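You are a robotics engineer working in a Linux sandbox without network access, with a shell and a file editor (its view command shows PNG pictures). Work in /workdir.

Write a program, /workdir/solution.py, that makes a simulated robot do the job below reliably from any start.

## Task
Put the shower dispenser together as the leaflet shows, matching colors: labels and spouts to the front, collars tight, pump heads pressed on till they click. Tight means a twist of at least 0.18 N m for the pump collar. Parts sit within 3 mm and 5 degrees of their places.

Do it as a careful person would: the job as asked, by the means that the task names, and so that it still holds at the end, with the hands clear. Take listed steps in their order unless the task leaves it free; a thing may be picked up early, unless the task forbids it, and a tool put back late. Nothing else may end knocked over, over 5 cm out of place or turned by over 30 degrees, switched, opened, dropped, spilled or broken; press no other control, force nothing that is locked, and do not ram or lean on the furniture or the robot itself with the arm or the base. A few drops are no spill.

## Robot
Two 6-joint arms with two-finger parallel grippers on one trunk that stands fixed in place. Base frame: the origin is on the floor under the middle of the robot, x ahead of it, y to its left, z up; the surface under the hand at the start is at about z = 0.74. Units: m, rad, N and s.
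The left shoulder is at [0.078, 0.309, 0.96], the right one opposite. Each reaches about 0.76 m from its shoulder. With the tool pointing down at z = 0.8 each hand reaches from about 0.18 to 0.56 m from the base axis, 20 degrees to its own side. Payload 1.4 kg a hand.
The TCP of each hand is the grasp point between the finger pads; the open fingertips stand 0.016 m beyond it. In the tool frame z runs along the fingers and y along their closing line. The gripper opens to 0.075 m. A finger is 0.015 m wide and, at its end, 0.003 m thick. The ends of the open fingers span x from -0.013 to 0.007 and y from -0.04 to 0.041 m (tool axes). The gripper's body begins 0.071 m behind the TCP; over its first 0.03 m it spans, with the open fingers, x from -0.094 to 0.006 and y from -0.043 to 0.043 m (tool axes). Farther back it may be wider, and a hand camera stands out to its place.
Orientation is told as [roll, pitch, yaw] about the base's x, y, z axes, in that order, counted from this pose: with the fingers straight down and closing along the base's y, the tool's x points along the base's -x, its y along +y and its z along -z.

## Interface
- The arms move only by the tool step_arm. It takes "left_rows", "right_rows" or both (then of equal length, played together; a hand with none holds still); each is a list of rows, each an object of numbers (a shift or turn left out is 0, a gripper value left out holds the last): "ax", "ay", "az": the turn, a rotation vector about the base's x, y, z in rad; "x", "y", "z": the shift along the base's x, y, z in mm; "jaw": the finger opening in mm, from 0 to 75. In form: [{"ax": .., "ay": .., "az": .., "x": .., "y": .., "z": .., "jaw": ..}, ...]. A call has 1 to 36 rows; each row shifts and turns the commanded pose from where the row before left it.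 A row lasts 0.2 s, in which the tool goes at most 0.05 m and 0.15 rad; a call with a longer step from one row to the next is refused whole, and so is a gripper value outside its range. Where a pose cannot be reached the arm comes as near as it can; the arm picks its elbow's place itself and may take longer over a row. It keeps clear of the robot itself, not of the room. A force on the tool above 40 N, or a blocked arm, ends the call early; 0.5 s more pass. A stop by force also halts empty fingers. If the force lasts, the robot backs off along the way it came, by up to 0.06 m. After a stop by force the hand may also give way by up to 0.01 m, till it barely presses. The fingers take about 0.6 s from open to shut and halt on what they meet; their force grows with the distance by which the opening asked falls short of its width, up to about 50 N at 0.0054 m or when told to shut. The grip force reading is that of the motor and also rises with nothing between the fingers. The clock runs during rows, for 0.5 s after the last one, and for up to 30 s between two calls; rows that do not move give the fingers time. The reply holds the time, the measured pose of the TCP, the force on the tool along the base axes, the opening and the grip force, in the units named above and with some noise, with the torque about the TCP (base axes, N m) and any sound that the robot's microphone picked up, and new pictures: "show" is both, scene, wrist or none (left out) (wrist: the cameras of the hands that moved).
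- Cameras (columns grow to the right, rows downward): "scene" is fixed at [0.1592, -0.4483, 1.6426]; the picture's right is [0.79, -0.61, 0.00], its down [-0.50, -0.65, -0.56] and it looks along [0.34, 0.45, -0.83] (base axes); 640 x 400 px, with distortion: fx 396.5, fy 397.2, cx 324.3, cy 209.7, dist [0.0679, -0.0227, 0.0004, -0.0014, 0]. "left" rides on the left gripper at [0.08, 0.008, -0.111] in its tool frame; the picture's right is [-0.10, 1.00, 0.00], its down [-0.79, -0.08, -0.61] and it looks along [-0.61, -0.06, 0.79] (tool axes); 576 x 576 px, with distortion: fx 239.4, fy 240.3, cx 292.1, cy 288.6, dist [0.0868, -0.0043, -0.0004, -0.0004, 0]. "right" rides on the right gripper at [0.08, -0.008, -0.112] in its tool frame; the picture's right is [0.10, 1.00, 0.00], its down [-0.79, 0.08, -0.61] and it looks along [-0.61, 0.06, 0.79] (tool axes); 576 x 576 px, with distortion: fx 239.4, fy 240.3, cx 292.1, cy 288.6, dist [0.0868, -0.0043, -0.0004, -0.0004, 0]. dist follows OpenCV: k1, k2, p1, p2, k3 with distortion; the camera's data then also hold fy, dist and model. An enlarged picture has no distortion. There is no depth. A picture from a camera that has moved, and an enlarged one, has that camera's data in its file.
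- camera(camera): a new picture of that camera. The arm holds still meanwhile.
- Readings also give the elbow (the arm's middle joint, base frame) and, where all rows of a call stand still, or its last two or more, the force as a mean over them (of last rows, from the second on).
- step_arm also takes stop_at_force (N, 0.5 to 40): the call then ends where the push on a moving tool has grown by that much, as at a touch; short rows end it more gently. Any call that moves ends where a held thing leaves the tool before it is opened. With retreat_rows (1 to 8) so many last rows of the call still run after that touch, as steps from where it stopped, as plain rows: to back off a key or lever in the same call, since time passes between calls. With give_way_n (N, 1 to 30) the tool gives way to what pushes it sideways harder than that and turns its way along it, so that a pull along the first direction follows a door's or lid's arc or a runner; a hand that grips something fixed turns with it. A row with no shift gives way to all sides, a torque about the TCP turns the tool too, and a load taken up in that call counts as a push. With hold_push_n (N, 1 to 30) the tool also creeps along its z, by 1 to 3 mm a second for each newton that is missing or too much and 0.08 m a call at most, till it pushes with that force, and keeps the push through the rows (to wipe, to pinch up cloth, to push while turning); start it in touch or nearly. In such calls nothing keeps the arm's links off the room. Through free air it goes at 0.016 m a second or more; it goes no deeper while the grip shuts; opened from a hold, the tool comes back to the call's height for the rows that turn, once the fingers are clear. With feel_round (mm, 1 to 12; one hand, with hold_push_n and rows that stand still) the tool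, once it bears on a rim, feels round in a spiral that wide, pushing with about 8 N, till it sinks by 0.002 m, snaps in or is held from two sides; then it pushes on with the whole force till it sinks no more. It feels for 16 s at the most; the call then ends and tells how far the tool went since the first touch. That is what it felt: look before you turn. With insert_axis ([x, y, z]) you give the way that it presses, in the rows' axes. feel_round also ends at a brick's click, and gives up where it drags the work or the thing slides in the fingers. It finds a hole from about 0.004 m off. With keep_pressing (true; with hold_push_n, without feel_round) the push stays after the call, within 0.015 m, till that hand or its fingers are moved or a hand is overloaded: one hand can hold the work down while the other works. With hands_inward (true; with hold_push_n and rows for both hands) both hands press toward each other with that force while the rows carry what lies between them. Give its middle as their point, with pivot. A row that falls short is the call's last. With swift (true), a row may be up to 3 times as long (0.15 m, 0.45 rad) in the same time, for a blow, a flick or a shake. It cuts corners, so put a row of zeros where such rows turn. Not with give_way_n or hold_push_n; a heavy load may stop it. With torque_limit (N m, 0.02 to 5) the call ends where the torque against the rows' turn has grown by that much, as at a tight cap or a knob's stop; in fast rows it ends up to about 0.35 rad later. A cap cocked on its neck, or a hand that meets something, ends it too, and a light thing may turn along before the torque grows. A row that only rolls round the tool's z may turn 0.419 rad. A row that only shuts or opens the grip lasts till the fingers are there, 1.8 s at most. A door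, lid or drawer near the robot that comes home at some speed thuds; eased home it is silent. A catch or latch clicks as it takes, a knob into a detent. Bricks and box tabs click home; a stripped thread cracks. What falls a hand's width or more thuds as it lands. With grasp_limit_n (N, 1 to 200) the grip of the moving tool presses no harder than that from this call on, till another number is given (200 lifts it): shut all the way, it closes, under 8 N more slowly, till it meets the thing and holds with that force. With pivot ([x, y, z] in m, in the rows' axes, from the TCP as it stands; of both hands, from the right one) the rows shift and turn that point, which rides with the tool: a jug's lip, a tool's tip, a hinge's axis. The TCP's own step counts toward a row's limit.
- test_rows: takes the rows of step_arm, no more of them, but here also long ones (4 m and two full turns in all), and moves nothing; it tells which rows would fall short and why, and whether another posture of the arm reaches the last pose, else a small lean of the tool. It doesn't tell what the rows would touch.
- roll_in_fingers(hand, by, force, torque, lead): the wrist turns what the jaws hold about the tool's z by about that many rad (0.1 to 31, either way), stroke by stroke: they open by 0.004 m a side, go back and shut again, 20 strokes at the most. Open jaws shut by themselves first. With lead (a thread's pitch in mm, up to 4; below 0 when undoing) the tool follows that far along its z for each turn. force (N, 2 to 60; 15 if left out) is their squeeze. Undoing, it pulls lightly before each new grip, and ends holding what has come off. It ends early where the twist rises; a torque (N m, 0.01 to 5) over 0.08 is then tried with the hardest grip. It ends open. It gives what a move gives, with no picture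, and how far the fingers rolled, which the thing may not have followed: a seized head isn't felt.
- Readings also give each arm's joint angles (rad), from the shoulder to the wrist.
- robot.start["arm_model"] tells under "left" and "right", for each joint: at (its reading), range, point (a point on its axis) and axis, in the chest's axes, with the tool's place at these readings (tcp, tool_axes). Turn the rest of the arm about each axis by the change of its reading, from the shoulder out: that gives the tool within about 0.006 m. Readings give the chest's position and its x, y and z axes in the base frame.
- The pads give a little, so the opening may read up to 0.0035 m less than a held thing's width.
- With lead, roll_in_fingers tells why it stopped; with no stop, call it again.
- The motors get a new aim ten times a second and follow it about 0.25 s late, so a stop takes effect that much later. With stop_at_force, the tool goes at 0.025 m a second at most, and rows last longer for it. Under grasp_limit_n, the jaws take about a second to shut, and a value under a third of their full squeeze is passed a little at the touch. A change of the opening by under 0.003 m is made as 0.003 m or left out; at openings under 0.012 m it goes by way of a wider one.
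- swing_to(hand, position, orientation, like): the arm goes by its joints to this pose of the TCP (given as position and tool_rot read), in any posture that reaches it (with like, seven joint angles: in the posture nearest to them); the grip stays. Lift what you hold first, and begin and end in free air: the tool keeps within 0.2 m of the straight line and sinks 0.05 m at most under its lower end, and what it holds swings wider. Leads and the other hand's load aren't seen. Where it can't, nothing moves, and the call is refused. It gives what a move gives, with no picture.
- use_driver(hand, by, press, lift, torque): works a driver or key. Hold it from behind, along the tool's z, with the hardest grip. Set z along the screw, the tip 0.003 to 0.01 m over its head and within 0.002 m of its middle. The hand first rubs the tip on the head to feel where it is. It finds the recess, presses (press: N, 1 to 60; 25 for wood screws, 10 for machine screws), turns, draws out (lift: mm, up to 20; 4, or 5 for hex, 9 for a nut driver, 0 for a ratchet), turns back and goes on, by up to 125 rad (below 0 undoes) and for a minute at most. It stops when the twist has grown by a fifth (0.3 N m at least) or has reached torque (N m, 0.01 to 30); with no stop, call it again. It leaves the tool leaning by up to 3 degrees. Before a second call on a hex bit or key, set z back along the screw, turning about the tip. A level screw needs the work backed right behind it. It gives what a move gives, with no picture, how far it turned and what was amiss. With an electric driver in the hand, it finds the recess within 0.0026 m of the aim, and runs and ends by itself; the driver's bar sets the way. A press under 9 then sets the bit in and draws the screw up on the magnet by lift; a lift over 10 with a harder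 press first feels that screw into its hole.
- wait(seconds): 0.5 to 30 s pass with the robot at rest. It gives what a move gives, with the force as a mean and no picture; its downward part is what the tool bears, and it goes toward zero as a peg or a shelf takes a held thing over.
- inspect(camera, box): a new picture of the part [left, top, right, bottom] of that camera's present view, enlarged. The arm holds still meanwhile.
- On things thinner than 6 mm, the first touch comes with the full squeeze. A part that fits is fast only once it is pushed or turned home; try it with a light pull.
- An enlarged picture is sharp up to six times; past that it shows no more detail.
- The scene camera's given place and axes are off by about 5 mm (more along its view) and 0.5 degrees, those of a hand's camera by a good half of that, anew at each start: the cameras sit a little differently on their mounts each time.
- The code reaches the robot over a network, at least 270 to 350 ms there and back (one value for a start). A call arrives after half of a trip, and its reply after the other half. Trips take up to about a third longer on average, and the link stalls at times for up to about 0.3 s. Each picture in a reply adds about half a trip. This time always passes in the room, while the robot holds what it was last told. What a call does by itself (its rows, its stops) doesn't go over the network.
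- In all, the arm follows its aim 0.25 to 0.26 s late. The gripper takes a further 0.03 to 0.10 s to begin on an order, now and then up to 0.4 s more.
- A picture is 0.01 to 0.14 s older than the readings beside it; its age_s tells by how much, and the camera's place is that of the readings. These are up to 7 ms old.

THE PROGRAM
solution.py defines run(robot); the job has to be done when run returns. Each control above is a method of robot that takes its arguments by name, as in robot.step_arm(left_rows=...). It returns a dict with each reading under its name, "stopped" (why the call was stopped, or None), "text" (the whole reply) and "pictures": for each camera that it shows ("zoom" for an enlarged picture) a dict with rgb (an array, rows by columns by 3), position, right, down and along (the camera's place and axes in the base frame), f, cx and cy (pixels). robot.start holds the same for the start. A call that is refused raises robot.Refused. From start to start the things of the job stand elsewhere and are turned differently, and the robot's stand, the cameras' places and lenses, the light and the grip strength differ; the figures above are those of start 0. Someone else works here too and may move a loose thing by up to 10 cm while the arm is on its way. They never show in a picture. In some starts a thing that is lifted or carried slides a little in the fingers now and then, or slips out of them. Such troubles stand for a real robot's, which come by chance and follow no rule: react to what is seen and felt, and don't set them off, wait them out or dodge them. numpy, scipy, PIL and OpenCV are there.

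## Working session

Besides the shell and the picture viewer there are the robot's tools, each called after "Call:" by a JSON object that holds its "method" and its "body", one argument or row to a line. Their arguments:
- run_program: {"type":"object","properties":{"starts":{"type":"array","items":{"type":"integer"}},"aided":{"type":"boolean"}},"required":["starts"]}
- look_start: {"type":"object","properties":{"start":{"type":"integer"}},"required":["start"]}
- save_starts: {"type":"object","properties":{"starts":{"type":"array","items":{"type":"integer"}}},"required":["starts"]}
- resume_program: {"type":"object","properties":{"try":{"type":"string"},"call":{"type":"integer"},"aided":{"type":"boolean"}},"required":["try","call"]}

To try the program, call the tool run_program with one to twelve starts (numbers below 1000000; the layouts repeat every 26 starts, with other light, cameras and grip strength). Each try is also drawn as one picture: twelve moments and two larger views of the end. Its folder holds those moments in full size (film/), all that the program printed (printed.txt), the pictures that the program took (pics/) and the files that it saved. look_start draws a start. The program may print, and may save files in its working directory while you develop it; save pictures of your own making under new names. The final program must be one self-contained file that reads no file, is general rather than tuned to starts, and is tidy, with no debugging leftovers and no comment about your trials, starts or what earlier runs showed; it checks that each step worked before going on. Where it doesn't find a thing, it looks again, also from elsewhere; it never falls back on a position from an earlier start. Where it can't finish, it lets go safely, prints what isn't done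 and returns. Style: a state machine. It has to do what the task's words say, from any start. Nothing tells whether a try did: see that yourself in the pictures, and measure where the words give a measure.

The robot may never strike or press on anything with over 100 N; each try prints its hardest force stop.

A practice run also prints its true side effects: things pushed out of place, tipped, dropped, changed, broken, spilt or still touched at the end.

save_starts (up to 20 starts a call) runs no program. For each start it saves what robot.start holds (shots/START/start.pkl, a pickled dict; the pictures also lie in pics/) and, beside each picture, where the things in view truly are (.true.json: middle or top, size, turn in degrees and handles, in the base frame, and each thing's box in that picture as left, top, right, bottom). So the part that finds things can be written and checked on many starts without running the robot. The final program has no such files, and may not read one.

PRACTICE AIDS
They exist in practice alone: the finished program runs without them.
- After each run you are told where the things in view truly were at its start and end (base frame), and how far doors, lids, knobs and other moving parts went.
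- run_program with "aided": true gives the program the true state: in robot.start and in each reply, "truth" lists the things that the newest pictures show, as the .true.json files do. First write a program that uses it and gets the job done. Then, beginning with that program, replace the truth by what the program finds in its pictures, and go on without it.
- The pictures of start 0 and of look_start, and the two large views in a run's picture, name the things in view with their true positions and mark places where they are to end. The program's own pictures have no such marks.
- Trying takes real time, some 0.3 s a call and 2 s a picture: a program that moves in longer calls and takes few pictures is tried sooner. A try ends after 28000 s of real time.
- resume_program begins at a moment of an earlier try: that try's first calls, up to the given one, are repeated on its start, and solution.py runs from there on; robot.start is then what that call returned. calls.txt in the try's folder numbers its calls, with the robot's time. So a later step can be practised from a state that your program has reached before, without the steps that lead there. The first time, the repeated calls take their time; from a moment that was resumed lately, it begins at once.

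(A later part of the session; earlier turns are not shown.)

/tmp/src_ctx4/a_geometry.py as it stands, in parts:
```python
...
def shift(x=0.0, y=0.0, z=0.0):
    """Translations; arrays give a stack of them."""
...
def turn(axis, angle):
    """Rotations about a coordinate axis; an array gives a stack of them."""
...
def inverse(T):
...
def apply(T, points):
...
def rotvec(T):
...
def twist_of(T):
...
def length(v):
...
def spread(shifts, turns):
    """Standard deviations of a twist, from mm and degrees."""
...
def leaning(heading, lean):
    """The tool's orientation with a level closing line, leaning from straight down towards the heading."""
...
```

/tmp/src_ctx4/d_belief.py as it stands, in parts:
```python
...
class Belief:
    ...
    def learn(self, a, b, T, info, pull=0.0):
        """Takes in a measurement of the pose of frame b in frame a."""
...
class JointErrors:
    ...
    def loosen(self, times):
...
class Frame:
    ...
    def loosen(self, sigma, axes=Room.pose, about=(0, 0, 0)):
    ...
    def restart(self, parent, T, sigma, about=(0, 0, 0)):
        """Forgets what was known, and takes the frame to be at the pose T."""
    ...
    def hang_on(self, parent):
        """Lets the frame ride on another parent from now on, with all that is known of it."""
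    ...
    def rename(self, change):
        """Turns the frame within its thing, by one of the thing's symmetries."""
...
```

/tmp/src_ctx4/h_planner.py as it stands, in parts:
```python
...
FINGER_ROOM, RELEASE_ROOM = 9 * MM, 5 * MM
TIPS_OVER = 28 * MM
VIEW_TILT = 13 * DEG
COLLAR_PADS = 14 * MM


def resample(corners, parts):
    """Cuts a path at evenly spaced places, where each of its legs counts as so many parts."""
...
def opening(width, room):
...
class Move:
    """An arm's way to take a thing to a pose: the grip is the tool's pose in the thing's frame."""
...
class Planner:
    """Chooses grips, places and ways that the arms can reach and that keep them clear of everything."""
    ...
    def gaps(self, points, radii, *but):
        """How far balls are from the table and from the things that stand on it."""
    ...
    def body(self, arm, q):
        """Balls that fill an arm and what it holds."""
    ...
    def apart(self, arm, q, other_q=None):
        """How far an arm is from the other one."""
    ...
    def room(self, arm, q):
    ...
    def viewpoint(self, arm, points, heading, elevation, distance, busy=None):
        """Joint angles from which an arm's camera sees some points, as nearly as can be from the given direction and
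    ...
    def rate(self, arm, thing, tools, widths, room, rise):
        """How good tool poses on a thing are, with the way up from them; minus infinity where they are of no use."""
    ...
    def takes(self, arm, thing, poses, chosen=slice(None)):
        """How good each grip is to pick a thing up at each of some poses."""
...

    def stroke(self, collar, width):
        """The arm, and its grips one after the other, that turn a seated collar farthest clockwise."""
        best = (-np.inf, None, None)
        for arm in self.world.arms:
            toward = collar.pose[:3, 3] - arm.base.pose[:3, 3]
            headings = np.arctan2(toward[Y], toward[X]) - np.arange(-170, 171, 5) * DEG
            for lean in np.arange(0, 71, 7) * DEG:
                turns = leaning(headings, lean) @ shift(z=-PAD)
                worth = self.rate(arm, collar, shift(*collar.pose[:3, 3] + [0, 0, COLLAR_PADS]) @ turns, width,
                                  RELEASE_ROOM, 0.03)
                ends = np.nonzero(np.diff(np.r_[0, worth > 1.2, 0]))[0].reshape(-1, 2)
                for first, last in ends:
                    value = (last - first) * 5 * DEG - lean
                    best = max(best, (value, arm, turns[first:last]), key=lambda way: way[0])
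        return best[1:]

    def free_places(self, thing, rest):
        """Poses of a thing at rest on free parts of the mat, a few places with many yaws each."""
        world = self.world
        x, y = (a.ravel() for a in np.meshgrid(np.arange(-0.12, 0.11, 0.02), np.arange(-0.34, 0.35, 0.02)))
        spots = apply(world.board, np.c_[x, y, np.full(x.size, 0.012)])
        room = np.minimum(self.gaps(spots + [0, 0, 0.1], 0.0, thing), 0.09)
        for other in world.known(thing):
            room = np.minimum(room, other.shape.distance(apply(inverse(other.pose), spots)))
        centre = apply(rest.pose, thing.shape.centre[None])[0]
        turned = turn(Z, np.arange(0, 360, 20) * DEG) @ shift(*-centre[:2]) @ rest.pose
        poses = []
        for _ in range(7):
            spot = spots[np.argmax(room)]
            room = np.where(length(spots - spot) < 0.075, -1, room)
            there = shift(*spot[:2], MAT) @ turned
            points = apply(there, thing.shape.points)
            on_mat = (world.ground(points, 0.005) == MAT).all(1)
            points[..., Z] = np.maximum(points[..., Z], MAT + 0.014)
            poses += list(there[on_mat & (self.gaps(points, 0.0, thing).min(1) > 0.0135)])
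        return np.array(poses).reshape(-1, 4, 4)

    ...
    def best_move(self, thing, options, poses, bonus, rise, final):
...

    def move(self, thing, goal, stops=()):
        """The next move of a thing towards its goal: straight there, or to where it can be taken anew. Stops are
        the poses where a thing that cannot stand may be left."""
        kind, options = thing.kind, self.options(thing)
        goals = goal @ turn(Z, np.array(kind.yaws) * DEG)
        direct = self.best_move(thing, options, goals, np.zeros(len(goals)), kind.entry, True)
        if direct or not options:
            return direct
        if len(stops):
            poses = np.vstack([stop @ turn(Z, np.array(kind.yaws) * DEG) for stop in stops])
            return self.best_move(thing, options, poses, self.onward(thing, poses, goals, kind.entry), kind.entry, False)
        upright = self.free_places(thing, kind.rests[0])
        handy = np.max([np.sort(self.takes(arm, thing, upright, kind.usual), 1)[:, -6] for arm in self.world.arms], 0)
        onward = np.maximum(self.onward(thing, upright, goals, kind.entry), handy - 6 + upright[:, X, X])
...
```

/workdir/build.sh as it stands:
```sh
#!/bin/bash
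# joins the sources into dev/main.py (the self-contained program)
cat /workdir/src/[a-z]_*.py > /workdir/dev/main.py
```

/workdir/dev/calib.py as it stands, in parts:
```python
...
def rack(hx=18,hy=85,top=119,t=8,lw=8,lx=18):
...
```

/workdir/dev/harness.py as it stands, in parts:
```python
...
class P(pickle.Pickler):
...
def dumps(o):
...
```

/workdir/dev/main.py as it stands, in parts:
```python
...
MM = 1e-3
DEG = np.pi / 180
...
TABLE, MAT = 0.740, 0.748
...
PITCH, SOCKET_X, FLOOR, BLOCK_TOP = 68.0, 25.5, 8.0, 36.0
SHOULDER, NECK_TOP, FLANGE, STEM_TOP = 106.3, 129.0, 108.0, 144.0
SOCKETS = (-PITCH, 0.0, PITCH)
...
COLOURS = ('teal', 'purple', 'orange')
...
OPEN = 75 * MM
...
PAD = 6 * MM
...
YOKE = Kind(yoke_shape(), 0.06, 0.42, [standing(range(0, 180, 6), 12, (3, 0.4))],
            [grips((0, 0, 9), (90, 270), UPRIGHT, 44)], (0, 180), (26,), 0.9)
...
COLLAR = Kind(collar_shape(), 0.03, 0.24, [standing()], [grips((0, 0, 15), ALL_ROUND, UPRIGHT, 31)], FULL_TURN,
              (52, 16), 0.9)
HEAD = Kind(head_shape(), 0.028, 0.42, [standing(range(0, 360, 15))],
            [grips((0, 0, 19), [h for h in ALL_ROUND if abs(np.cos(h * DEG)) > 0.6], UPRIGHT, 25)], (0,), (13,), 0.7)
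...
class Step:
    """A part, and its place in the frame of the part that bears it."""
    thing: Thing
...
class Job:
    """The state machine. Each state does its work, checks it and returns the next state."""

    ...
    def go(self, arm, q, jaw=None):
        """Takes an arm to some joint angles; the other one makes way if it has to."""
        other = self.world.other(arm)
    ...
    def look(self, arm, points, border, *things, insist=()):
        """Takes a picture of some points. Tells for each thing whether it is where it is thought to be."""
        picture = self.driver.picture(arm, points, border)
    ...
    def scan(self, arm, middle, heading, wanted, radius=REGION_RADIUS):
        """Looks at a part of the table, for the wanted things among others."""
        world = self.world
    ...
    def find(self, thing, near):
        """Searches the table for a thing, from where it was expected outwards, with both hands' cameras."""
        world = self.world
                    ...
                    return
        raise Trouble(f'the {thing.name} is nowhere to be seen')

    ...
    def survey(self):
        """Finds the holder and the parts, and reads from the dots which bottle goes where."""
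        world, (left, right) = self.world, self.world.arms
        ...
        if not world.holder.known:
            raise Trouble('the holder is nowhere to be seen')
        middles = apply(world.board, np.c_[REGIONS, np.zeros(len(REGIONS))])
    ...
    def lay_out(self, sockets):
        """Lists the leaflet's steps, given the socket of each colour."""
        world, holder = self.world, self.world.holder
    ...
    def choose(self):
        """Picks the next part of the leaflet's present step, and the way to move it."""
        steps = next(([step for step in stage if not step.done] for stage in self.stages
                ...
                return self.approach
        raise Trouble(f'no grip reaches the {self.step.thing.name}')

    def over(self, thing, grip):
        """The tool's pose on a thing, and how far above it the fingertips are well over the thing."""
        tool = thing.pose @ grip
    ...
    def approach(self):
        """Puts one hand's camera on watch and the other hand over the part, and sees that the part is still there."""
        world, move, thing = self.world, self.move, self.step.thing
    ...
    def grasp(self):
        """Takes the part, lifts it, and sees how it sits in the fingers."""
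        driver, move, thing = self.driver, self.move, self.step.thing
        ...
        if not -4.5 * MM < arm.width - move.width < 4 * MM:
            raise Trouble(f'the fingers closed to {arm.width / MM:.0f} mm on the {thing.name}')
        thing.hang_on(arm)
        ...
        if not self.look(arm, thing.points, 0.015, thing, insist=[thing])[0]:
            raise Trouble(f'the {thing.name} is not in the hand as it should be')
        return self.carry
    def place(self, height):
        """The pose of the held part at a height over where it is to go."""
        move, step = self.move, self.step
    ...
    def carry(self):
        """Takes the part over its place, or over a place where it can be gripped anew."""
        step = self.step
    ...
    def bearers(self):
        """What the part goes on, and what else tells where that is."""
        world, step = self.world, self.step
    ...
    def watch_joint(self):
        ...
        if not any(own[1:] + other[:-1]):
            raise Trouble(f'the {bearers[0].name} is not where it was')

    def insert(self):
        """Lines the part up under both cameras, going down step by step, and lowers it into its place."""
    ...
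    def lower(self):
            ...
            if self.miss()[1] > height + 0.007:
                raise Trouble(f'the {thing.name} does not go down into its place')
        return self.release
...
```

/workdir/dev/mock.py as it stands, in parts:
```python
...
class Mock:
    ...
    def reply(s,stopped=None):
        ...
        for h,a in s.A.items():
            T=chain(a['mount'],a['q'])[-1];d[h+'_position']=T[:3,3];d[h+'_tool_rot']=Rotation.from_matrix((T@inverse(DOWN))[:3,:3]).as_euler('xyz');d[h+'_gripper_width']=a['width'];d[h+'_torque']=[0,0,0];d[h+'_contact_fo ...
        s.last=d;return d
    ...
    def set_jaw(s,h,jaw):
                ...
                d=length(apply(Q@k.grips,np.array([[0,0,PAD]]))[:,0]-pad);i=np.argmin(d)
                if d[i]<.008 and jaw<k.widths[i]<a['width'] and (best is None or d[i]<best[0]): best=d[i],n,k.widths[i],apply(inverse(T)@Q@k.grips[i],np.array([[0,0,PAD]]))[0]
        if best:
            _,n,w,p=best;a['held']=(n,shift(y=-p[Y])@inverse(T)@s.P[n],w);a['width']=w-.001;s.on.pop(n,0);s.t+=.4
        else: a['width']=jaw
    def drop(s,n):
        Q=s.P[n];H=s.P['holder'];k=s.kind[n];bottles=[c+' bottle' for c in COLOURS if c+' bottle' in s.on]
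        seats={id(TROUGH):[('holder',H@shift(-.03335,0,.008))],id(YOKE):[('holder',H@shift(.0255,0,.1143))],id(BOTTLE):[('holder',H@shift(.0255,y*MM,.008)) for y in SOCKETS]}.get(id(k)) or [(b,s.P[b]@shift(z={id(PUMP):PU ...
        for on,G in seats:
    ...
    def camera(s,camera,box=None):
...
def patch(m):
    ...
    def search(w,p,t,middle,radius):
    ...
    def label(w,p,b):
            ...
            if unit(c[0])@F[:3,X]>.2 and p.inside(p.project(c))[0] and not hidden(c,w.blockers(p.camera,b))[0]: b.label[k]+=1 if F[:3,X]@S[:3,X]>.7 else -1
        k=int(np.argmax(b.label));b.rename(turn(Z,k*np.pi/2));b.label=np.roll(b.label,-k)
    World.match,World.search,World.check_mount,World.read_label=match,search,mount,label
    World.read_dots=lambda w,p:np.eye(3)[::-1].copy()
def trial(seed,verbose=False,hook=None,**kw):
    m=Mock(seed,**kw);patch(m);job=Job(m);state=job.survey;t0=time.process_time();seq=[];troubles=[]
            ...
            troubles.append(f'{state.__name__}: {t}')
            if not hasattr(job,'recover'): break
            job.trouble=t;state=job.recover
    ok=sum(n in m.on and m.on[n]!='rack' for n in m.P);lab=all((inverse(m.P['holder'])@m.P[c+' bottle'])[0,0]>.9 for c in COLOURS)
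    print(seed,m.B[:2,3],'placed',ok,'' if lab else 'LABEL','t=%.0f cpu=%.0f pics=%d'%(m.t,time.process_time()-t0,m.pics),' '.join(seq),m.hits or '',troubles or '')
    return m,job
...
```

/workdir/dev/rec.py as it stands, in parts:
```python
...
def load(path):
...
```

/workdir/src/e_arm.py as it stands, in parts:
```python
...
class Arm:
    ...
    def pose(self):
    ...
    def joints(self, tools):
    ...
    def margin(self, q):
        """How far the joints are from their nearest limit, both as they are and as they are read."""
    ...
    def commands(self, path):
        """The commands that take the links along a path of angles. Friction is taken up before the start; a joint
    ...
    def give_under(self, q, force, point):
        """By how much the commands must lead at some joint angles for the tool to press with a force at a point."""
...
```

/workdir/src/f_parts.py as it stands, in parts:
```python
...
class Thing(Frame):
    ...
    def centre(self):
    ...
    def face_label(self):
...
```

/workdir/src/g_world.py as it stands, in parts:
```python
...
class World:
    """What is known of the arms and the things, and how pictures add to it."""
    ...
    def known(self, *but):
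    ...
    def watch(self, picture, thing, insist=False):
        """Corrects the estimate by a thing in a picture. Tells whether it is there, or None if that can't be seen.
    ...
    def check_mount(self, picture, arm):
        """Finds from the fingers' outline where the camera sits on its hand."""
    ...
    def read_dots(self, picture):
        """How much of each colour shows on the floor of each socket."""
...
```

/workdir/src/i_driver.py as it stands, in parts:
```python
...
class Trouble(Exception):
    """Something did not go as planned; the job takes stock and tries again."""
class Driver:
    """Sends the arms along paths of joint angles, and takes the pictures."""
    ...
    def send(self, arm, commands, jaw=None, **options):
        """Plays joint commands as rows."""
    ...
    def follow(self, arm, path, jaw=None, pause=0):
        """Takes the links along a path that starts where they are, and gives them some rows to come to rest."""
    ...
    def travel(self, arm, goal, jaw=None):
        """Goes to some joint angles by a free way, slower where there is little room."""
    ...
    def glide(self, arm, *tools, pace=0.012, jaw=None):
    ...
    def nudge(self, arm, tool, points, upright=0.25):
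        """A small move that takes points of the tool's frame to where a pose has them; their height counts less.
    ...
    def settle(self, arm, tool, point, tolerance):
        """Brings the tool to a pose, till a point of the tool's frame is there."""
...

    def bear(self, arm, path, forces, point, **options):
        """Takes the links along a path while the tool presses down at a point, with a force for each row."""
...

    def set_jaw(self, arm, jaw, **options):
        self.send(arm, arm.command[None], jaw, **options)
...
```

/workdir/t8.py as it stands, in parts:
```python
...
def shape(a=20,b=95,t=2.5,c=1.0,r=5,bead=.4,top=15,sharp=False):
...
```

```bash
cd /workdir && python3 - <<'E'
def sub(path,old,new,count=1):
    s=open(path).read();assert s.count(old)>=1,(path,old);open(path,'w').write(s.replace(old,new,count))
h='src/h_planner.py'
s=open(h).read();a=s.index('    def stroke(');b=s.index('    def free_places(')
s=s[:a]+'''    def stroke(self, collar, pads, width):
        """The arm, and its grips about a point one after the other, that turn a seated collar farthest clockwise."""
        best = (-np.inf, None, None)
        for arm in self.world.arms:
            toward = pads - arm.base.pose[:3, 3]
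            headings = np.arctan2(toward[Y], toward[X]) - np.arange(-22, 23) * STROKE_STEP
            for lean in np.arange(0, 71, 5) * DEG:
                turns = leaning(headings, lean) @ shift(z=-PAD)
                worth = self.rate(arm, collar, shift(*pads) @ turns, width, RELEASE_ROOM, 0.04)
                for first, last in np.nonzero(np.diff(np.r_[0, worth > 1.2, 0]))[0].reshape(-1, 2):
                    value = (last - first) * STROKE_STEP - lean
                    best = max(best, (value, arm, turns[first:last]), key=lambda way: way[0])
        return best[1:]

'''+s[b:]
a=s.index('    def move(self')
s=s[:a]+'''    def move(self, thing, goal, straight=True):
        """The next move of a thing towards its goal: straight there, or to where it can be taken anew."""
        kind, options = thing.kind, self.options(thing)
        goals = goal @ turn(Z, np.array(kind.yaws) * DEG)
        move = self.best_move(thing, options, goals, np.zeros(len(goals)), kind.entry, True) if straight else None
        if move or not options:
            return move
        upright = self.free_places(thing, kind.rests[0])
        handy = np.max([np.sort(self.takes(arm, thing, upright, kind.usual), 1)[:, -6] for arm in self.world.arms], 0)
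        onward = np.maximum(self.onward(thing, upright, goals, kind.entry), handy - 6 + upright[:, X, X])
        move = self.best_move(thing, options, upright, onward, 0.0, False)
        if move or len(kind.rests) < 2:
            return move
        flat = self.free_places(thing, kind.rests[1])
        return self.best_move(thing, options, flat, self.onward(thing, flat, upright[::3], 0.0), 0.0, False)


'''
s=s.replace('COLLAR_PADS = 14 * MM\n','STROKE_STEP = 7.5 * DEG\n')
open(h,'w').write(s)
d='src/i_driver.py'
s=open(d).read();a=s.index('    def bear(');b=s.index('    def set_jaw(')
s=s[:a]+'''    def bear(self, arm, path, force, point):
        """Takes the links along a path while the tool presses down at a point."""
        give = [arm.give_under(q, np.array([0.0, 0.0, -force]), point) for q in path[1:]]
        self.send(arm, arm.commands(path)[1 - len(path):] + give)

    def rise(self, arm):
        """Lifts a hand straight up, till it has room or can go no higher."""
        q = arm.joints(shift(z=np.arange(0, 0.15, 0.01)) @ arm.pose)
        roomy = self.planner.gaps(*self.planner.body(arm, q)).min(-1) > 0.018
        enough = roomy[:-1] | (arm.margin(q[1:]) < -DEG)
        top = np.argmax(np.r_[enough, True])
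        if top:
            self.follow(arm, np.vstack([arm.q, q[1:top + 1]]))

'''+s[b:]
open(d,'w').write(s)
E
cat > src/j_job.py <<'E'
# ------------------------------------------------------------------------------------------------------- the job

REGIONS = np.array([(-0.04, 0.0), (0.01, -0.26), (-0.05, 0.25), (0.13, 0.3), (0.12, 0.0), (-0.08, 0.42), (0.25, 0.42),
                    (-0.1, -0.4), (0.2, -0.38), (-0.12, -0.14), (0.25, 0.14)])
REGION_RADIUS = 0.15
PUMP_SEAT, COLLAR_SEAT, HEAD_SEAT = NECK_TOP - FLANGE, 117.0, 155.0
THREAD_LENGTH, THREAD_PITCH, COLLAR_PADS = 6.0, 3.0, 130.0
SQUEEZE, PAD_GIVE = 8 * MM, 4.5 * MM
LIGHT_GRIP, FULL_GRIP = 15, 200
TIGHT = 0.38                        # as it is read: the twist that is asked for, and twice the wrist's friction
MOST_FAILURES, MOST_TROUBLES = 7, 40


def disc(middle, radius):
    a = np.arange(8) * np.pi / 4
    return middle + np.c_[radius * np.cos(a), radius * np.sin(a), np.zeros(8)]


def yaw_of(T):
    return np.arctan2(T[Y, X], T[X, X])


@dataclass(eq=False)
class Step:
    """A part, and its place in the frame of the part that bears it."""
    thing: Thing
    support: Thing
    place: np.ndarray
    screwed: bool = False
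    turned: float = 0.0
    done: bool = False
    failures: int = 0

    @property
    def goal(self):
        return self.support.pose @ self.place

    @property
    def nearest_goal(self):
        """Of the poses that the part may have in its place, the one nearest to the pose that it has."""
        kind, yaw = self.thing.kind, yaw_of(inverse(self.goal) @ self.thing.pose)
        return self.goal @ turn(Z, yaw if kind.round else max(np.array(kind.yaws) * DEG, key=lambda a: np.cos(a - yaw)))

    @property
    def fitted(self):
        thing, off = self.thing, inverse(self.nearest_goal) @ self.thing.pose
        return (not thing.mislabelled and length(apply(off, thing.shape.centre[None])[0] - thing.shape.centre) < 3 * MM
                and length(rotvec(off)) < 4.5 * DEG)


class Job:
    """The state machine. Each state does its work, checks it and returns the next state."""

    def __init__(self, robot):
        self.world = World(robot.start)
        self.planner = Planner(self.world)
        self.driver = Driver(robot, self.world, self.planner)
        self.stages, self.step, self.move = [], None, None
        self.origin = None          # where the held part was taken
        self.rims = []              # that the held part has yet to pass
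        self.turns = None           # the grips of a stroke on a collar
        self.misses = self.setbacks = self.troubles = 0     # at this rim, with this grip, and in all

    # Looking

    def rest_pose(self, arm):
        return arm.joints(shift(0.27, 0.37 * arm.side, 1.06) @ leaning(0.0, 12 * DEG))

    def go(self, arm, q, jaw=None):
        """Takes an arm to some joint angles; the other one makes way if it has to."""
        other = self.world.other(arm)
        if self.planner.apart(arm, np.linspace(arm.q, q, 8)[1:]).min() < 0.045:
            self.driver.travel(other, self.rest_pose(other))
        self.driver.travel(arm, q, jaw)

    def view(self, arm, points, heading, elevation, distance, busy=None):
        q = self.planner.viewpoint(arm, points, heading, elevation, distance, busy)
        if q is not None and np.abs(q - arm.q).max() > 0.02:
            self.go(arm, q, None if arm.held else OPEN)
        return q is not None

    def look(self, arm, points, border, *things, insist=()):
        """Takes a picture of some points. Tells for each thing whether it is where it is thought to be."""
        picture = self.driver.picture(arm, points, border)
        return [self.world.watch(picture, thing, thing in insist) for thing in things]

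    def examine(self, thing):
        """Looks at a thing from new sides, till it is seen where it is thought to be."""
        arms = sorted(self.world.arms, key=lambda arm: -arm.side * thing.centre[Y])
        for heading, elevation in ((-30, 50), (-70, 30)):
            for arm in arms:
                if self.view(arm, thing.points, arm.side * heading * DEG, elevation * DEG, 0.28 + thing.shape.radius,
                             self.world.other(arm).q[None]):
                    if self.look(arm, thing.points, 0.03, *thing.bearers[::-1], thing, insist=[*thing.bearers, thing])[-1]:
                        return True
        return False

    def scan(self, arm, middle, heading, wanted, radius=REGION_RADIUS):
        """Looks at a part of the table, for the wanted things among others."""
        world = self.world
        if not self.view(arm, disc(middle + [0, 0, 0.02], 0.5 * radius), heading, 62 * DEG, 0.46):
            return None
        picture = self.driver.picture(arm, disc(middle + [0, 0, 0.02], radius + 0.04))
        for thing in world.known():
            if length(thing.centre - middle) < radius + 0.12:
                world.watch(picture, thing)
        for thing in wanted:
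            if not thing.known:
                world.search(picture, thing, middle, radius + 0.03)
        return picture

    def find(self, thing, near):
        """Searches the table for a thing, from where it was expected outwards, with both hands' cameras."""
        world = self.world
        thing.known = False
        regions = apply(world.board, np.c_[REGIONS, np.zeros(len(REGIONS))])
        regions = [np.r_[near[:2], MAT], *regions[np.argsort(length(regions - near))]]
        for second in (False, True):
            for middle in regions:
                arm = world.arms[int((middle[Y] < 0) != (second and abs(middle[Y]) < 0.22))]
                other = world.other(arm)
                if length((other.pose[:3, 3] - middle)[:2]) < 0.2:
                    self.go(other, self.rest_pose(other))
                self.scan(arm, middle, arm.side * (0.7 if second and middle[Y] * arm.side > 0.22 else -0.3), [thing])
                if thing.known:
                    return
        raise Trouble(f'the {thing.name} is nowhere to be seen')

    def locate(self, step):
        """Finds a part that has gone out of sight: in its place if it was last seen over that, else on the table."""
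        thing, near = step.thing, step.thing.centre
        if length((thing.pose - step.goal)[:2, 3]) < 0.02 and thing.tilt < 30 * DEG:
            thing.restart(step.support, step.nearest_goal, spread([1.5, 1.5, 5], [3, 3, 8]))
            thing.known = self.examine(thing)
        if not thing.known:
            self.find(thing, near)

    def bearers(self):
        """What the part goes on, and what else tells where that is."""
        world, step = self.world, self.step
        if step.support is world.holder:
            return [world.holder] + world.bottles * (step.thing.kind is YOKE)
        bottle = [step.support, *step.support.bearers][-2]
        return [bottle] + [thing for thing in world.known(step.thing) if bottle in thing.bearers]

    def post(self, arm, points, busy):
        """Sets the idle hand's camera to watch some points from its own side."""
        self.view(self.world.other(arm), points, arm.side * 55 * DEG, 30 * DEG, 0.34, busy)

    def watch_joint(self):
        """Looks at the part and at what it goes on with both cameras, and sees that both are there."""
        arm, thing, bearers = self.move.arm, self.step.thing, self.bearers()
        points = np.vstack([thing.points, apply(self.step.nearest_goal, thing.shape.points)])
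        own = self.look(arm, points, 0.02, thing, *bearers, insist=[thing])
        other = self.look(self.world.other(arm), points, 0.02, *bearers, thing, insist=[bearers[0], thing])
        if not any(own[1:] + other[:-1]):
            self.world.holder.known = False
            raise Trouble(f'the {bearers[0].name} is not where it was')
        if not (own[0] or other[-1]):
            raise Trouble(f'the {thing.name} is not where it should be')

    # States: finding out what to do

    def survey(self):
        """Finds the holder and the parts, and reads from the dots which bottle goes where."""
        world, (left, right) = self.world, self.world.arms
        for arm in world.arms:
            fingers = apply(arm.pose, np.array([(x, y, z) for x, z in ((0, 0.016), (-0.05, -0.03)) for y in (-0.05, 0.05)]))
            world.check_mount(self.driver.picture(arm, fingers, 0.01), arm)
        for x, y in ((0.5, 0.05), (0.55, -0.1), (0.55, 0.2), (0.4, 0.0)):
            if not world.holder.known:
                self.scan(left, np.array([x, y, MAT]), -0.3, [world.holder], 0.2)
        if not world.holder.known:
            raise Trouble('the holder is nowhere to be seen')
        middles = apply(world.board, np.c_[REGIONS, np.zeros(len(REGIONS))])
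        dots = world.read_dots(self.scan(left, middles[0], -0.4, [world.trough]))
        for region, heading in ((2, -0.1), (3, 0.0), (3, -0.8), (3, 0.7)):
            if region == 2 or not all(np.diff(np.sort(bottle.label))[-1] > 0.7 for bottle in world.bottles):
                self.scan(left, middles[region], heading, world.bottles + world.heads)
        dots += world.read_dots(self.scan(right, middles[0], 0.4, [world.trough]))
        self.scan(right, middles[1], 0.1, [world.rack, world.yoke] + world.collars)
        if not world.rack.known:
            self.find(world.rack, middles[1])
        for pump, y in zip(world.pumps, (0.05, 0.0, -0.05)):
            pump.restart(world.rack, world.rack.pose @ shift(0, y, (119 - FLANGE) * MM), spread([1, 1, 0.3], [1, 1, 0.1]),
                         (0, 0, FLANGE * MM))
            pump.known = True
        for thing in world.things:
            if not thing.known:
                self.find(thing, middles[2 if thing.tint in COLOURS else 0 if thing is world.trough else 1])
        self.lay_out(max(permutations(range(3)), key=lambda order: dots[range(3), order].sum()))
        return self.choose

    def lay_out(self, sockets):
        """Lists the leaflet's steps, given the socket of each colour."""
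        world, holder = self.world, self.world.holder
        from_left = sorted(range(3), key=lambda k: -sockets[k])
        bottles, heads = [world.bottles[k] for k in from_left], [world.heads[k] for k in from_left]
        collars = sorted(world.collars, key=lambda collar: -collar.centre[Y])
        self.stages = [
            [Step(world.trough, holder, shift(-33.35 * MM, 0, FLOOR * MM))],
            [Step(world.bottles[k], holder, shift(SOCKET_X * MM, SOCKETS[sockets[k]] * MM, FLOOR * MM))
             for k in from_left[::-1]],
            [Step(world.yoke, holder, shift(SOCKET_X * MM, 0, (FLOOR + SHOULDER) * MM))],
            [Step(pump, bottle, shift(z=PUMP_SEAT * MM)) for pump, bottle in zip(world.pumps, bottles)],
            [Step(collar, bottle, shift(z=(COLLAR_SEAT + THREAD_LENGTH) * MM)) for collar, bottle in zip(collars, bottles)],
            [Step(collar, bottle, shift(z=COLLAR_SEAT * MM), True) for collar, bottle in zip(collars, bottles)],
            [Step(head, pump, shift(z=(HEAD_SEAT - PUMP_SEAT) * MM)) for head, pump in zip(heads, world.pumps)][::-1]]

    def choose(self):
        """Picks the next part of the leaflet's present step, and the way to move it."""
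        world = self.world
        steps = next(([step for step in stage if not step.done] for stage in self.stages
                      if not all(step.done for step in stage)), None)
        if steps is None:
            return self.review
        if any(arm.held for arm in world.arms) and (world.holder.known or self.setbacks > 2):
            return self.carry
        if max(step.failures for step in steps) >= MOST_FAILURES:
            return self.finish
        if not world.holder.known:
            world.holder.known = self.examine(world.holder)
            if not world.holder.known:
                self.find(world.holder, world.holder.centre)
            return self.choose
        steps.sort(key=lambda step: (step.thing.known, step.failures, step.thing.tilt > 30 * DEG))
        for self.step in steps:
            thing = self.step.thing
            if self.step.screwed:
                return self.reach
            if not thing.known:
                self.locate(self.step)
                self.step.done = self.step.fitted
                return self.choose
            thing.face_label()
            self.move = self.planner.move(thing, self.step.goal)
            if self.move:
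                return self.approach
        raise Trouble(f'no grip reaches the {self.step.thing.name}')

    # States: taking a part to its place

    def over(self, thing, grip):
        """The tool's pose on a thing, and how far above it the fingertips are well over the thing."""
        tool = thing.pose @ grip
        near = thing.points[length((thing.points - tool[:3, 3])[:, :2]) < 0.06]
        return tool, max(near[:, Z].max() - tool[Z, 3], 0.0) + TIPS_OVER

    def post_at_place(self, also):
        move, thing = self.move, self.step.thing
        over = shift(z=np.array([0.0, thing.kind.entry, thing.kind.rims[-1][0] * MM + OVER_RIM])) @ move.target
        points = np.vstack([apply(over[-1], thing.shape.points), disc(over[-1, :3, 3], 0.012)])
        self.post(move.arm, points, np.vstack([also, move.arm.joints(over @ move.grip)]))

    def approach(self):
        """Puts one hand's camera on watch and the other hand over the part, and sees that the part is still there."""
        world, move, thing = self.world, self.move, self.step.thing
        arm = move.arm
        tool, height = self.over(thing, move.grip)
        if move.final:
            self.post_at_place(arm.joints(shift(z=height) @ tool))
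        self.go(arm, arm.joints(shift(z=height) @ tool), opening(move.width, FINGER_ROOM + 3 * MM))
        thing.loosen(spread([2, 2, 0.1], [0.1, 0.1, 2]), about=thing.shape.centre)
        things = [*thing.bearers[::-1], thing]
        seen = self.look(arm, thing.points, 0.02, *things, insist=things)
        if not seen[-1]:
            gone = things[0] if seen[0] is False and things[0] is world.rack else thing
            near, gone.known = gone.centre, False
            if not world.search(self.driver.picture(arm), gone, near, 0.13):
                self.find(gone, near)
            return self.choose
        change = twist_of(inverse(tool) @ thing.pose @ move.grip)
        same = length(change[:3]) < 0.012 and length(change[3:]) < 12 * DEG and not thing.mislabelled
        return self.grasp if same else self.choose

    def grasp(self):
        """Takes the part, lifts it, and sees how it sits in the fingers."""
        driver, move, thing = self.driver, self.move, self.step.thing
        arm = move.arm
        tool, height = self.over(thing, move.grip)
        driver.glide(arm, shift(z=height - 0.012) @ tool, shift(z=0.004) @ tool, jaw=opening(move.width, FINGER_ROOM))
        self.look(arm, thing.points, 0.01, thing, insist=[thing])
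        driver.settle(arm, thing.pose @ move.grip, (0, 0, PAD), 1.5 * MM)
        driver.set_jaw(arm, max(move.width - SQUEEZE, 0.0))
        if abs(arm.width - move.width) > PAD_GIVE:
            raise Trouble(f'the fingers closed to {arm.width / MM:.0f} mm on the {thing.name}')
        self.origin, self.setbacks = thing.pose, 0
        thing.hang_on(arm)
        arm.held = thing
        pad = apply(thing.local @ move.grip, np.array([[0, 0, PAD]]))[0]
        thing.local = shift(y=-pad[Y]) @ thing.local
        thing.loosen(spread([1, 1, 1], 2), arm.pose, apply(move.grip, np.array([[0, 0, PAD]]))[0])
        driver.glide(arm, shift(z=thing.kind.lift) @ arm.pose, pace=0.02)
        if not self.look(arm, thing.points, 0.015, thing, insist=[thing])[0]:
            raise Trouble(f'the {thing.name} is not in the hand as it should be')
        return self.carry

    def place(self, height):
        """The pose of the held part at a height over where it is to go."""
        move, step = self.move, self.step
        if not move.final:
            return shift(z=height) @ move.target
        aside = np.interp(height, (12 * MM, 22 * MM), step.thing.kind.aside) * MM
        return step.goal @ shift(aside, 0, height) @ turn(Z, yaw_of(inverse(step.goal) @ move.target))

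    def target(self, height):
        return self.place(height) @ inverse(self.step.thing.local)

    def miss(self):
        """How far the held part's foot is beside its way down, and how high it is over its place."""
        thing = self.step.thing
        foot = apply(thing.pose, thing.kind.foot)
        height = apply(inverse(self.place(0.0)), foot)[:, Z].mean()
        return length((foot - apply(self.place(height), thing.kind.foot))[:, :2]).mean(), height

    def aim(self, height):
        """Moves the held part to a height on its way down: by a nudge if it is nearly there."""
        arm, thing, tool = self.move.arm, self.step.thing, self.target(height)
        beside, over = self.miss()
        if beside > 0.006 or abs(over - height) > 0.016 or length(rotvec(tool @ inverse(arm.pose))) > 2 * DEG:
            self.driver.glide(arm, tool)
        else:
            self.driver.nudge(arm, tool, apply(thing.local, thing.kind.foot))

    def carry(self):
        """Takes the part over its place, or over a place where it can be gripped anew."""
        step, thing, arm = self.step, self.step.thing, self.move.arm
        thing.face_label()
        self.move = move = (self.planner.move(thing, step.goal, self.setbacks < 3)
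                            or Move(arm, inverse(thing.local), arm.width, self.origin, False, 0.0))
        if not move.final:
            self.go(arm, arm.joints(self.target(0.03)))
            return self.put_down
        self.post_at_place(arm.q)
        self.go(arm, arm.joints(self.target(thing.kind.entry)))
        self.rims, self.misses = list(thing.kind.rims), 0
        thing.loosen(spread(0.5, 0.7), arm.pose, inverse(thing.local)[:3, 3])
        self.world.holder.loosen(spread([1.5, 1.5, 0], [0, 0, 0.7]))
        for bearer in [step.support, *step.support.bearers][:-1]:
            bearer.loosen(spread([0.4, 0.4, 0], 0.2))
        return self.align

    def align(self):
        """Lines the part up just over the next rim, under both cameras."""
        height, leeway = self.rims[0][0] * MM + OVER_RIM, self.rims[0][1] * MM
        if self.miss()[1] > height + OVER_WAY:
            self.aim(height + 0.004)
        for k in range(10):
            if k in (0, 1, 3, 6):
                self.watch_joint()
            if self.step.thing.mislabelled:
                return self.carry
            beside, over = self.miss()
            if beside < leeway * (0.65 + 0.06 * k) and over < height + 0.005:
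                break
            self.aim(height)
        return self.enter

    def enter(self):
        """Takes the part through the rim. If it stays on top, it is lifted and lined up again."""
        arm, thing, rim = self.move.arm, self.step.thing, self.rims[0][0] * MM
        for depth in (0.007, 0.010):
            self.driver.nudge(arm, self.target(rim - depth), apply(thing.local, thing.kind.foot), 0.35)
            if self.miss()[1] < rim - 0.005:
                break
        else:
            self.watch_joint()
        if self.miss()[1] < rim - 0.003:
            self.rims, self.misses = self.rims[1:], 0
            return self.align if self.rims else self.lower
        self.misses += 1
        if self.misses > 3:
            raise Trouble(f'the {thing.name} does not go into its place')
        self.driver.glide(arm, self.target(rim + OVER_RIM))
        return self.align

    def lower(self):
        """Lets the part down into its place."""
        arm, thing = self.move.arm, self.step.thing
        if thing.kind is HEAD:
            return self.press
        for depth in (0.002, 0.005):
            if self.miss()[1] > 1.5 * MM:
                self.driver.glide(arm, self.target(-depth), pace=0.008)
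        if self.miss()[1] > 4 * MM:
            raise Trouble(f'the {thing.name} does not go down into its place')
        return self.release

    def press(self):
        return self.release

    def put_down(self):
        arm, thing = self.move.arm, self.step.thing
        self.look(arm, thing.points, 0.015, thing, insist=[thing])
        self.driver.glide(arm, self.target(0.008), self.target(-0.003), pace=0.008)
        return self.release

    def release(self):
        driver, move, step = self.driver, self.move, self.step
        arm, thing = move.arm, step.thing
        height = self.miss()[1]
        thing.hang_on(step.support if move.final else Room)
        arm.held = None
        driver.set_jaw(arm, opening(move.width, RELEASE_ROOM))
        thing.local = inverse(thing.parent.pose) @ shift(z=-height) @ thing.pose
        thing.loosen(spread([1.5, 1.5, 2], [1.5, 1.5, 2]), about=thing.shape.centre)
        driver.glide(arm, shift(z=self.over(thing, move.grip)[1]) @ arm.pose, pace=0.015)
        return self.verify

    def verify(self):
        """Sees where the part has got to, and whether that is its place."""
        step, thing, arm = self.step, self.step.thing, self.move.arm
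        if not self.move.final:
            thing.known = bool(self.look(arm, thing.points, 0.02, thing, insist=[thing])[0])
            return self.choose
        seen = [self.look(each, thing.points, 0.02, *self.bearers(), thing)[-1] for each in (arm, self.world.other(arm))]
        if not (any(seen) and step.fitted):
            thing.loosen(spread(2, 2), about=thing.shape.centre)
            thing.known = self.examine(thing) or step.screwed
        if not (thing.known and step.fitted):
            raise Trouble(f'the {thing.name} is not in its place')
        if thing.kind.round:
            thing.rename(turn(Z, -yaw_of(thing.local)))
        self.world.belief.learn(step.support, thing, inverse(step.support.pose) @ step.nearest_goal,
                                np.diag(spread([0.8, 0.8, 0.5], [0.4, 0.4, 1.5]) ** -2))
        step.done = True
        return self.choose

    # States: screwing a collar down

    def pads(self):
        return apply(self.step.support.pose, np.array([[0, 0, COLLAR_PADS * MM]]))[0]

    def stroke(self):
        """The tool's poses along a stroke on the collar."""
        return shift(*self.pads()) @ self.turns

    def reach(self):
        """Brings a hand's fingers round a collar that sits on its bottle, under the other hand's camera."""
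        collar, width = self.step.thing, COLLAR.widths[0]
        arm, self.turns = self.planner.stroke(collar, self.pads(), width)
        if arm is None or len(self.turns) < 5:
            raise Trouble(f'no hand can turn the {collar.name}')
        self.move = Move(arm, self.turns[0], width, self.step.goal, True, 0.0)
        above = arm.joints(shift(z=0.04) @ self.stroke()[0])
        self.post(arm, collar.points, np.vstack([above, arm.joints(self.stroke()[::2])]))
        self.go(arm, above, opening(width, RELEASE_ROOM + 2 * MM))
        self.world.holder.loosen(spread([1.5, 1.5, 0], [0, 0, 0.7]))
        self.watch_joint()
        self.driver.glide(arm, self.stroke()[0])
        return self.screw

    def pinch(self, force):
        """Shuts the fingers on the collar at the start of a stroke."""
        arm, collar = self.move.arm, self.step.thing
        self.world.holder.loosen(spread([1, 1, 0], [0, 0, 0.7]))
        bearers = self.bearers()
        self.look(self.world.other(arm), collar.points, 0.03, *bearers, collar, insist=bearers[:1])
        self.driver.settle(arm, self.stroke()[0], (0, 0, PAD), 2 * MM)
        self.driver.set_jaw(arm, 0.0, grasp_limit_n=force)
        if abs(arm.width - self.move.width) > PAD_GIVE:
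            raise Trouble(f'the fingers closed to {arm.width / MM:.0f} mm on the {collar.name}')

    def unpinch(self, angle):
        """Eases off and opens the fingers, after the collar has been turned by an angle."""
        arm, collar = self.move.arm, self.step.thing
        self.driver.glide(arm, arm.pose)
        self.driver.set_jaw(arm, opening(self.move.width, RELEASE_ROOM + MM), grasp_limit_n=FULL_GRIP)
        self.step.turned += angle
        collar.local[Z, 3] = max(collar.local[Z, 3] - THREAD_PITCH * MM * angle / (2 * np.pi), COLLAR_SEAT * MM)
        collar.loosen(spread([0.1, 0.1, 0.5], 0.1))

    def screw(self):
        """One stroke with a light grip, which slips once the collar is down."""
        arm, step = self.move.arm, self.step
        thread = 2 * np.pi * THREAD_LENGTH / THREAD_PITCH + 25 * DEG
        if step.turned > thread * (1.6 + 0.4 * step.failures):
            raise Trouble(f'the {step.thing.name} does not get tight')
        self.pinch(LIGHT_GRIP)
        left = int(np.ceil((thread - step.turned) / STROKE_STEP))
        q = arm.joints(self.stroke()[:left + 1 if left > 0 else None])
        self.driver.bear(arm, np.vstack([arm.q, q[1:]]), 4.0, self.pads())
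        self.unpinch((len(q) - 1) * STROKE_STEP)
        self.driver.follow(arm, np.vstack([arm.q, q[-2::-1]]))
        return self.screw if step.turned < thread else self.cinch

    def cinch(self):
        """Turns the collar on with the full grip in small steps, till the twist shows that it is tight."""
        driver, arm = self.driver, self.move.arm
        self.pinch(FULL_GRIP)
        q = resample(arm.joints(self.stroke()[:5]), np.full(4, 2))
        for k in range(1, len(q)):
            driver.bear(arm, q[k - 1:k + 1], 6.0, self.pads())
            tight = k > 1 and driver.reply[arm.name + '_torque'][Z] > TIGHT
            if tight:
                break
        self.unpinch(k * STROKE_STEP / 2)
        if not tight:
            driver.follow(arm, np.vstack([arm.q, q[k - 1::-1]]))
            return self.screw
        driver.glide(arm, shift(z=0.04) @ arm.pose, pace=0.015)
        return self.verify

    # States: trouble, and the end

    def recover(self):
        """Takes stock after a trouble: opens a hand that holds nothing that it can carry, and lifts the hands clear."""
        self.troubles += 1
        self.setbacks += 1
        if self.troubles > MOST_TROUBLES:
            return self.finish if self.troubles < MOST_TROUBLES + 3 else self.report
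        if self.step:
            self.step.failures += 1
        for arm in self.world.arms:
            if arm.held and arm.width < self.move.width - PAD_GIVE:
                arm.held.hang_on(Room)
                arm.held.known, arm.held = False, None
            if self.move and arm is self.move.arm and not arm.held and arm.jaw < self.move.width:
                self.driver.glide(arm, arm.pose)
                self.driver.set_jaw(arm, opening(self.move.width, RELEASE_ROOM), grasp_limit_n=FULL_GRIP)
            self.driver.rise(arm)
        return self.choose if self.stages else self.survey

    def review(self):
        """Takes the hands away and looks at the whole dispenser from both sides."""
        world = self.world
        steps = list({step.thing: step for stage in self.stages for step in stage}.values())
        things = [world.holder] + [step.thing for step in steps]
        points = np.vstack([thing.points for thing in things])
        for thing in things:
            thing.loosen(spread(0.7, [0.3, 0.3, 2 if thing.kind is HEAD else 0.3]))
        for arm in world.arms:
            if self.view(arm, points, -arm.side * 35 * DEG, 40 * DEG, 0.38):
                self.look(arm, points, 0.01, *things, insist=things[:1])
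        for step in steps:
            step.done = step.fitted or self.examine(step.thing) and step.fitted
        return self.finish

    def finish(self):
        for arm in self.world.arms:
            self.go(arm, self.rest_pose(arm), OPEN)
        return self.report

    def report(self):
        left = dict.fromkeys(step.thing.name for stage in self.stages for step in stage if not step.done)
        print('The dispenser is together.' if self.stages and not left else f"Not done: {', '.join(left) or 'all'}.")


def run(robot):
    job = Job(robot)
    state = job.survey
    while state:
        try:
            state = state()
        except (Trouble, robot.Refused) as trouble:
            print(f'Trouble in the state {state.__name__}: {trouble}')
            state = job.recover
E
./build.sh && python3 - <<'E'
def sub(path,old,new,count=1):
    s=open(path).read();assert s.count(old)>=1,(path,old);open(path,'w').write(s.replace(old,new,count))
m='/workdir/dev/mock.py'
sub(m,"d[h+'_torque']=[0,0,0]","d[h+'_torque']=[0,0,.5];d[h+'_grasp_force']=0")
sub(m,"        k=int(np.argmax(b.label));b.rename(turn(Z,k*np.pi/2));b.label=np.roll(b.label,-k)\n","")
sub(m,"id(COLLAR):COLLAR_SEAT,","id(COLLAR):COLLAR_SEAT+6,")
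sub(m,"        if best:\n","        if best and best[1].startswith('collar') and best[1] in s.on:\n            n=best[1];a['width']=.031;s.t+=.8;s.turns[n]=s.turns.get(n,0)+1;s.P[n]=s.P[s.on[n]]@shift(z=max(117,123-s.turns[n])*MM)\n        elif best:\n")
sub(m,"""            if not hasattr(job,'recover'): break
            job.trouble=t;state=job.recover""","""            state=job.recover
            if len(troubles)>5: break""")
sub(m,"def trial(seed","def trial(seed")
sub(m,"m.hits or '',troubles or '')","m.hits or '',troubles or '',list(m.turns.values()))")
E
(python3 dev/mock.py 0 3 > /tmp/m0.txt 2>&1 & python3 dev/mock.py 3 6 > /tmp/m1.txt 2>&1; wait); cat /tmp/m0.txt /tmp/m1.txt
```

```text
0 [ 0.55 -0.02] placed 3 LABEL t=237 cpu=52 pics=61 trR34 boL15* boR37 boL29* boL7* boR44  ['choose: no grip reaches the teal bottle', 'choose: no grip reaches the teal bottle', 'choose: no grip reaches the teal bottle', 'choose: no grip reaches the teal bottle', 'choose: no grip reaches the teal bottle', 'choose: no grip reaches the teal bottle'] []
1 [ 0.5  -0.02] placed 3 LABEL t=186 cpu=49 pics=50 trR12 boL60* boR30 boL45  ['choose: no grip reaches the purple bottle', 'choose: no grip reaches the purple bottle', 'choose: no grip reaches the purple bottle', 'choose: no grip reaches the purple bottle', 'choose: no grip reaches the purple bottle', 'choose: no grip reaches the purple bottle'] []
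2 [0.45 0.13] placed 10  t=517 cpu=19 pics=143 trL2 boL22 boL15 boL14 yoL24 puL54 puR54 puR48 coL18* coL36 coL36 coL16  ['carry: no free way for the left arm', 'carry: no free way for the left arm', 'carry: no free way for the left arm', 'screw: the fingers closed to 23 mm on the collar 1', 'screw: the fingers closed to 23 mm on the collar 2', 'screw: the fingers closed to 23 mm on the collar 3'] []
The dispenser is together.
3 [0.5  0.03] placed 14  t=1052 cpu=35 pics=225 trL11 boL37 boL37 boL30* boL30 yoL54 puR59 puR53 puR41 coL40 coR41 coR34 heL1* heR34 heL34 heL1* heL28 {('left', 'collar 2'): (-7, 369), ('left', 'pump 1'): (-11, 350), ('left', 'collar 1'): (-6, 350), ('left', 'pump 2'): (-3, 369), ('left', 'purple bottle'): (-3, 369), ('right', 'yoke'): (-2, 447), ('right', 'collar 3'): (-3, 447)} ['screw: the fingers closed to 23 mm on the collar 1', 'screw: the fingers closed to 23 mm on the collar 3', 'screw: the fingers closed to 23 mm on the collar 1', 'screw: the fingers closed to 23 mm on the collar 1', 'screw: the fingers closed to 23 mm on the collar 1'] [9, 8, 8]
4 [0.5  0.08] placed 10  t=570 cpu=28 pics=156 trL1 boL37 boL37 boL7* boL22 yoL48 puR65 puR54 puR47 coL40 coL48* coR42 coL28  ['carry: no free way for the left arm', 'carry: no free way for the left arm', 'carry: no free way for the left arm', 'screw: the fingers closed to 23 mm on the collar 1', 'screw: the fingers closed to 23 mm on the collar 2', 'screw: the fingers closed to 23 mm on the collar 3'] []
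5 [ 0.45 -0.02] placed 10  t=526 cpu=15 pics=144 trR1 boL37 boL29 boL22 yoR35 puR47 puR35 puR29 coR35 coR30 coR22 {('right', 'collar 3'): (-5, 302)} ['screw: the fingers closed to 23 mm on the collar 1', 'screw: the fingers closed to 23 mm on the collar 2', 'screw: the fingers closed to 23 mm on the collar 3', 'screw: the fingers closed to 23 mm on the collar 1', 'screw: the fingers closed to 23 mm on the collar 2', 'screw: the fingers closed to 23 mm on the collar 3'] [2]
```

```bash
cd /workdir && python3 - <<'E'
def sub(path,old,new,count=1):
    s=open(path).read();assert s.count(old)>=1,(path,old);open(path,'w').write(s.replace(old,new,count))
m='/workdir/dev/mock.py'
sub(m,"if d[i]<.008 and jaw<k.widths[i]<a['width'] and (best is None or d[i]<best[0])","if d[i]<.011 and jaw<k.widths[i]<a['width'] and (best is None or k.widths[i]>best[2])")
E
cat > /tmp/d1.py <<'E'
import sys;sys.path.insert(0,'/workdir/dev')
from mock import *
import mock
seed=int(sys.argv[1]);m=Mock(seed);patch(m);job=Job(m);state=job.survey
while state:
    try: state=state()
    except Trouble as t:
        print(state.__name__,t);break
pickle.dump(dumps(job),open(f'/tmp/job{seed}.pkl','wb'))
t=job.step.thing;print(t.name,t.centre,np.degrees(t.tilt),t.pose[:3,2],[ (b.name,b.centre) for b in job.world.bottles])
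pl=job.planner
if state.__name__=='carry':
    a=job.move.arm;g=a.joints(job.target(t.kind.entry));print('q',np.degrees(a.q),'goal',np.degrees(g),'room',pl.room(a,np.array([a.q,g])),'apart',pl.apart(a,np.array([a.q,g])),'gaps',pl.gaps(*pl.body(a,g)).round(3))
else:
    print([(a.name,len(w)) for a,g,_,w in pl.options(t)])
E
(python3 /tmp/d1.py 0 > /tmp/m0.txt 2>&1 & python3 /tmp/d1.py 2 > /tmp/m1.txt 2>&1; wait; python3 /tmp/d1.py 1); cat /tmp/m0.txt /tmp/m1.txt
python3 - <<'E'
import json,glob
for s in range(13):
    fs=glob.glob(f'/workdir/shots/{s}/**/*.true.json',recursive=True)
    T={}
    for f in fs:
        d=json.load(open(f));d=d if isinstance(d,list) else d.get('things',d)
        for t in d:
            if 'bottle' in t['name'] or 'board' in t['name']: T[t['name']]=t
    print(s,[(k.split()[1][:4],t['centre'],t.get('yaw'),t.get('tilt')) for k,t in T.items() if t.get('tilt',0)>5 or 'board' in k or t['centre'][2]<.81])
E
```

```text
choose no grip reaches the purple bottle
purple bottle [0.75 0.26 0.77] 90.06291025835668 [ 0.99 -0.14 -0.  ] [('teal bottle', array([0.57, 0.05, 0.82])), ('purple bottle', array([0.75, 0.26, 0.77])), ('orange bottle', array([ 0.57, -0.09,  0.82]))]
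[('left', 1)]
choose no grip reaches the teal bottle
teal bottle [0.78 0.3  0.77] 89.92525358373227 [1.   0.09 0.  ] [('teal bottle', array([0.78, 0.3 , 0.77])), ('purple bottle', array([ 0.62, -0.02,  0.82])), ('orange bottle', array([ 0.62, -0.09,  0.82]))]
[('left', 1)]
carry no free way for the left arm
collar 1 [ 0.43 -0.07  0.81] 0.15110886930742382 [-0.  0.  1.] [('teal bottle', array([0.51, 0.2 , 0.82])), ('purple bottle', array([0.51, 0.13, 0.82])), ('orange bottle', array([0.51, 0.06, 0.82]))]
q [-44.53  56.24  56.48  50.17  -6.9  -18.92] goal [-13.05  37.1   59.46  65.53   2.39  10.54] room [0.02 0.01] apart [0.04 0.2 ] gaps [0.02 0.02 0.03 0.03 0.03 0.03 0.04 0.04 0.04 0.04 0.04 0.04 0.05 0.05 0.1  0.1  0.1  0.11 0.11 0.11 0.12 0.12 0.12 0.12 0.18 0.12 0.17 0.13 0.2  0.13 0.18 0.14 0.17 0.17 0.15 0.15 0.22 0.22 0.22
 0.19 0.19 0.19 0.17 0.17 0.16 0.19 0.21 0.22 0.31 0.3  0.28 0.4  0.4  0.39 0.38 0.02 0.04 0.02 0.03 0.02 0.04 0.02 0.03 0.01 0.03 0.02 0.03 0.02 0.04 0.02 0.03 0.02 0.04]
0 [('boar', [0.548, -0.02, 0.803], -90.0, 0)]
1 [('body', [0.762, 0.257, 0.766], 85.0, 90), ('boar', [0.498, -0.02, 0.803], -90.0, 0)]
2 [('cond', [0.666, 0.451, 0.785], -89.0, 70), ('boar', [0.448, 0.13, 0.803], -90.0, 0)]
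3 []
4 [('boar', [0.498, 0.08, 0.803], -90.0, 0)]
5 []
6 [('cond', [0.77, 0.351, 0.766], -5.0, 90), ('boar', [0.498, 0.08, 0.803], -90.0, 0)]
7 [('boar', [0.398, -0.02, 0.803], -90.0, 0)]
8 [('cond', [0.657, 0.368, 0.779], 133.0, 87), ('boar', [0.448, -0.02, 0.803], -90.0, 0)]
9 [('cond', [0.585, 0.328, 0.804], 91.0, 0), ('boar', [0.398, 0.03, 0.803], -90.0, 0)]
10 [('boar', [0.448, -0.02, 0.803], -90.0, 0)]
11 [('sham', [0.615, 0.468, 0.785], -174.0, 70), ('boar', [0.398, 0.13, 0.803], -90.0, 0)]
12 [('sham', [0.578, 0.448, 0.81], 140.0, 11), ('boar', [0.398, 0.13, 0.803], -90.0, 0)]
```

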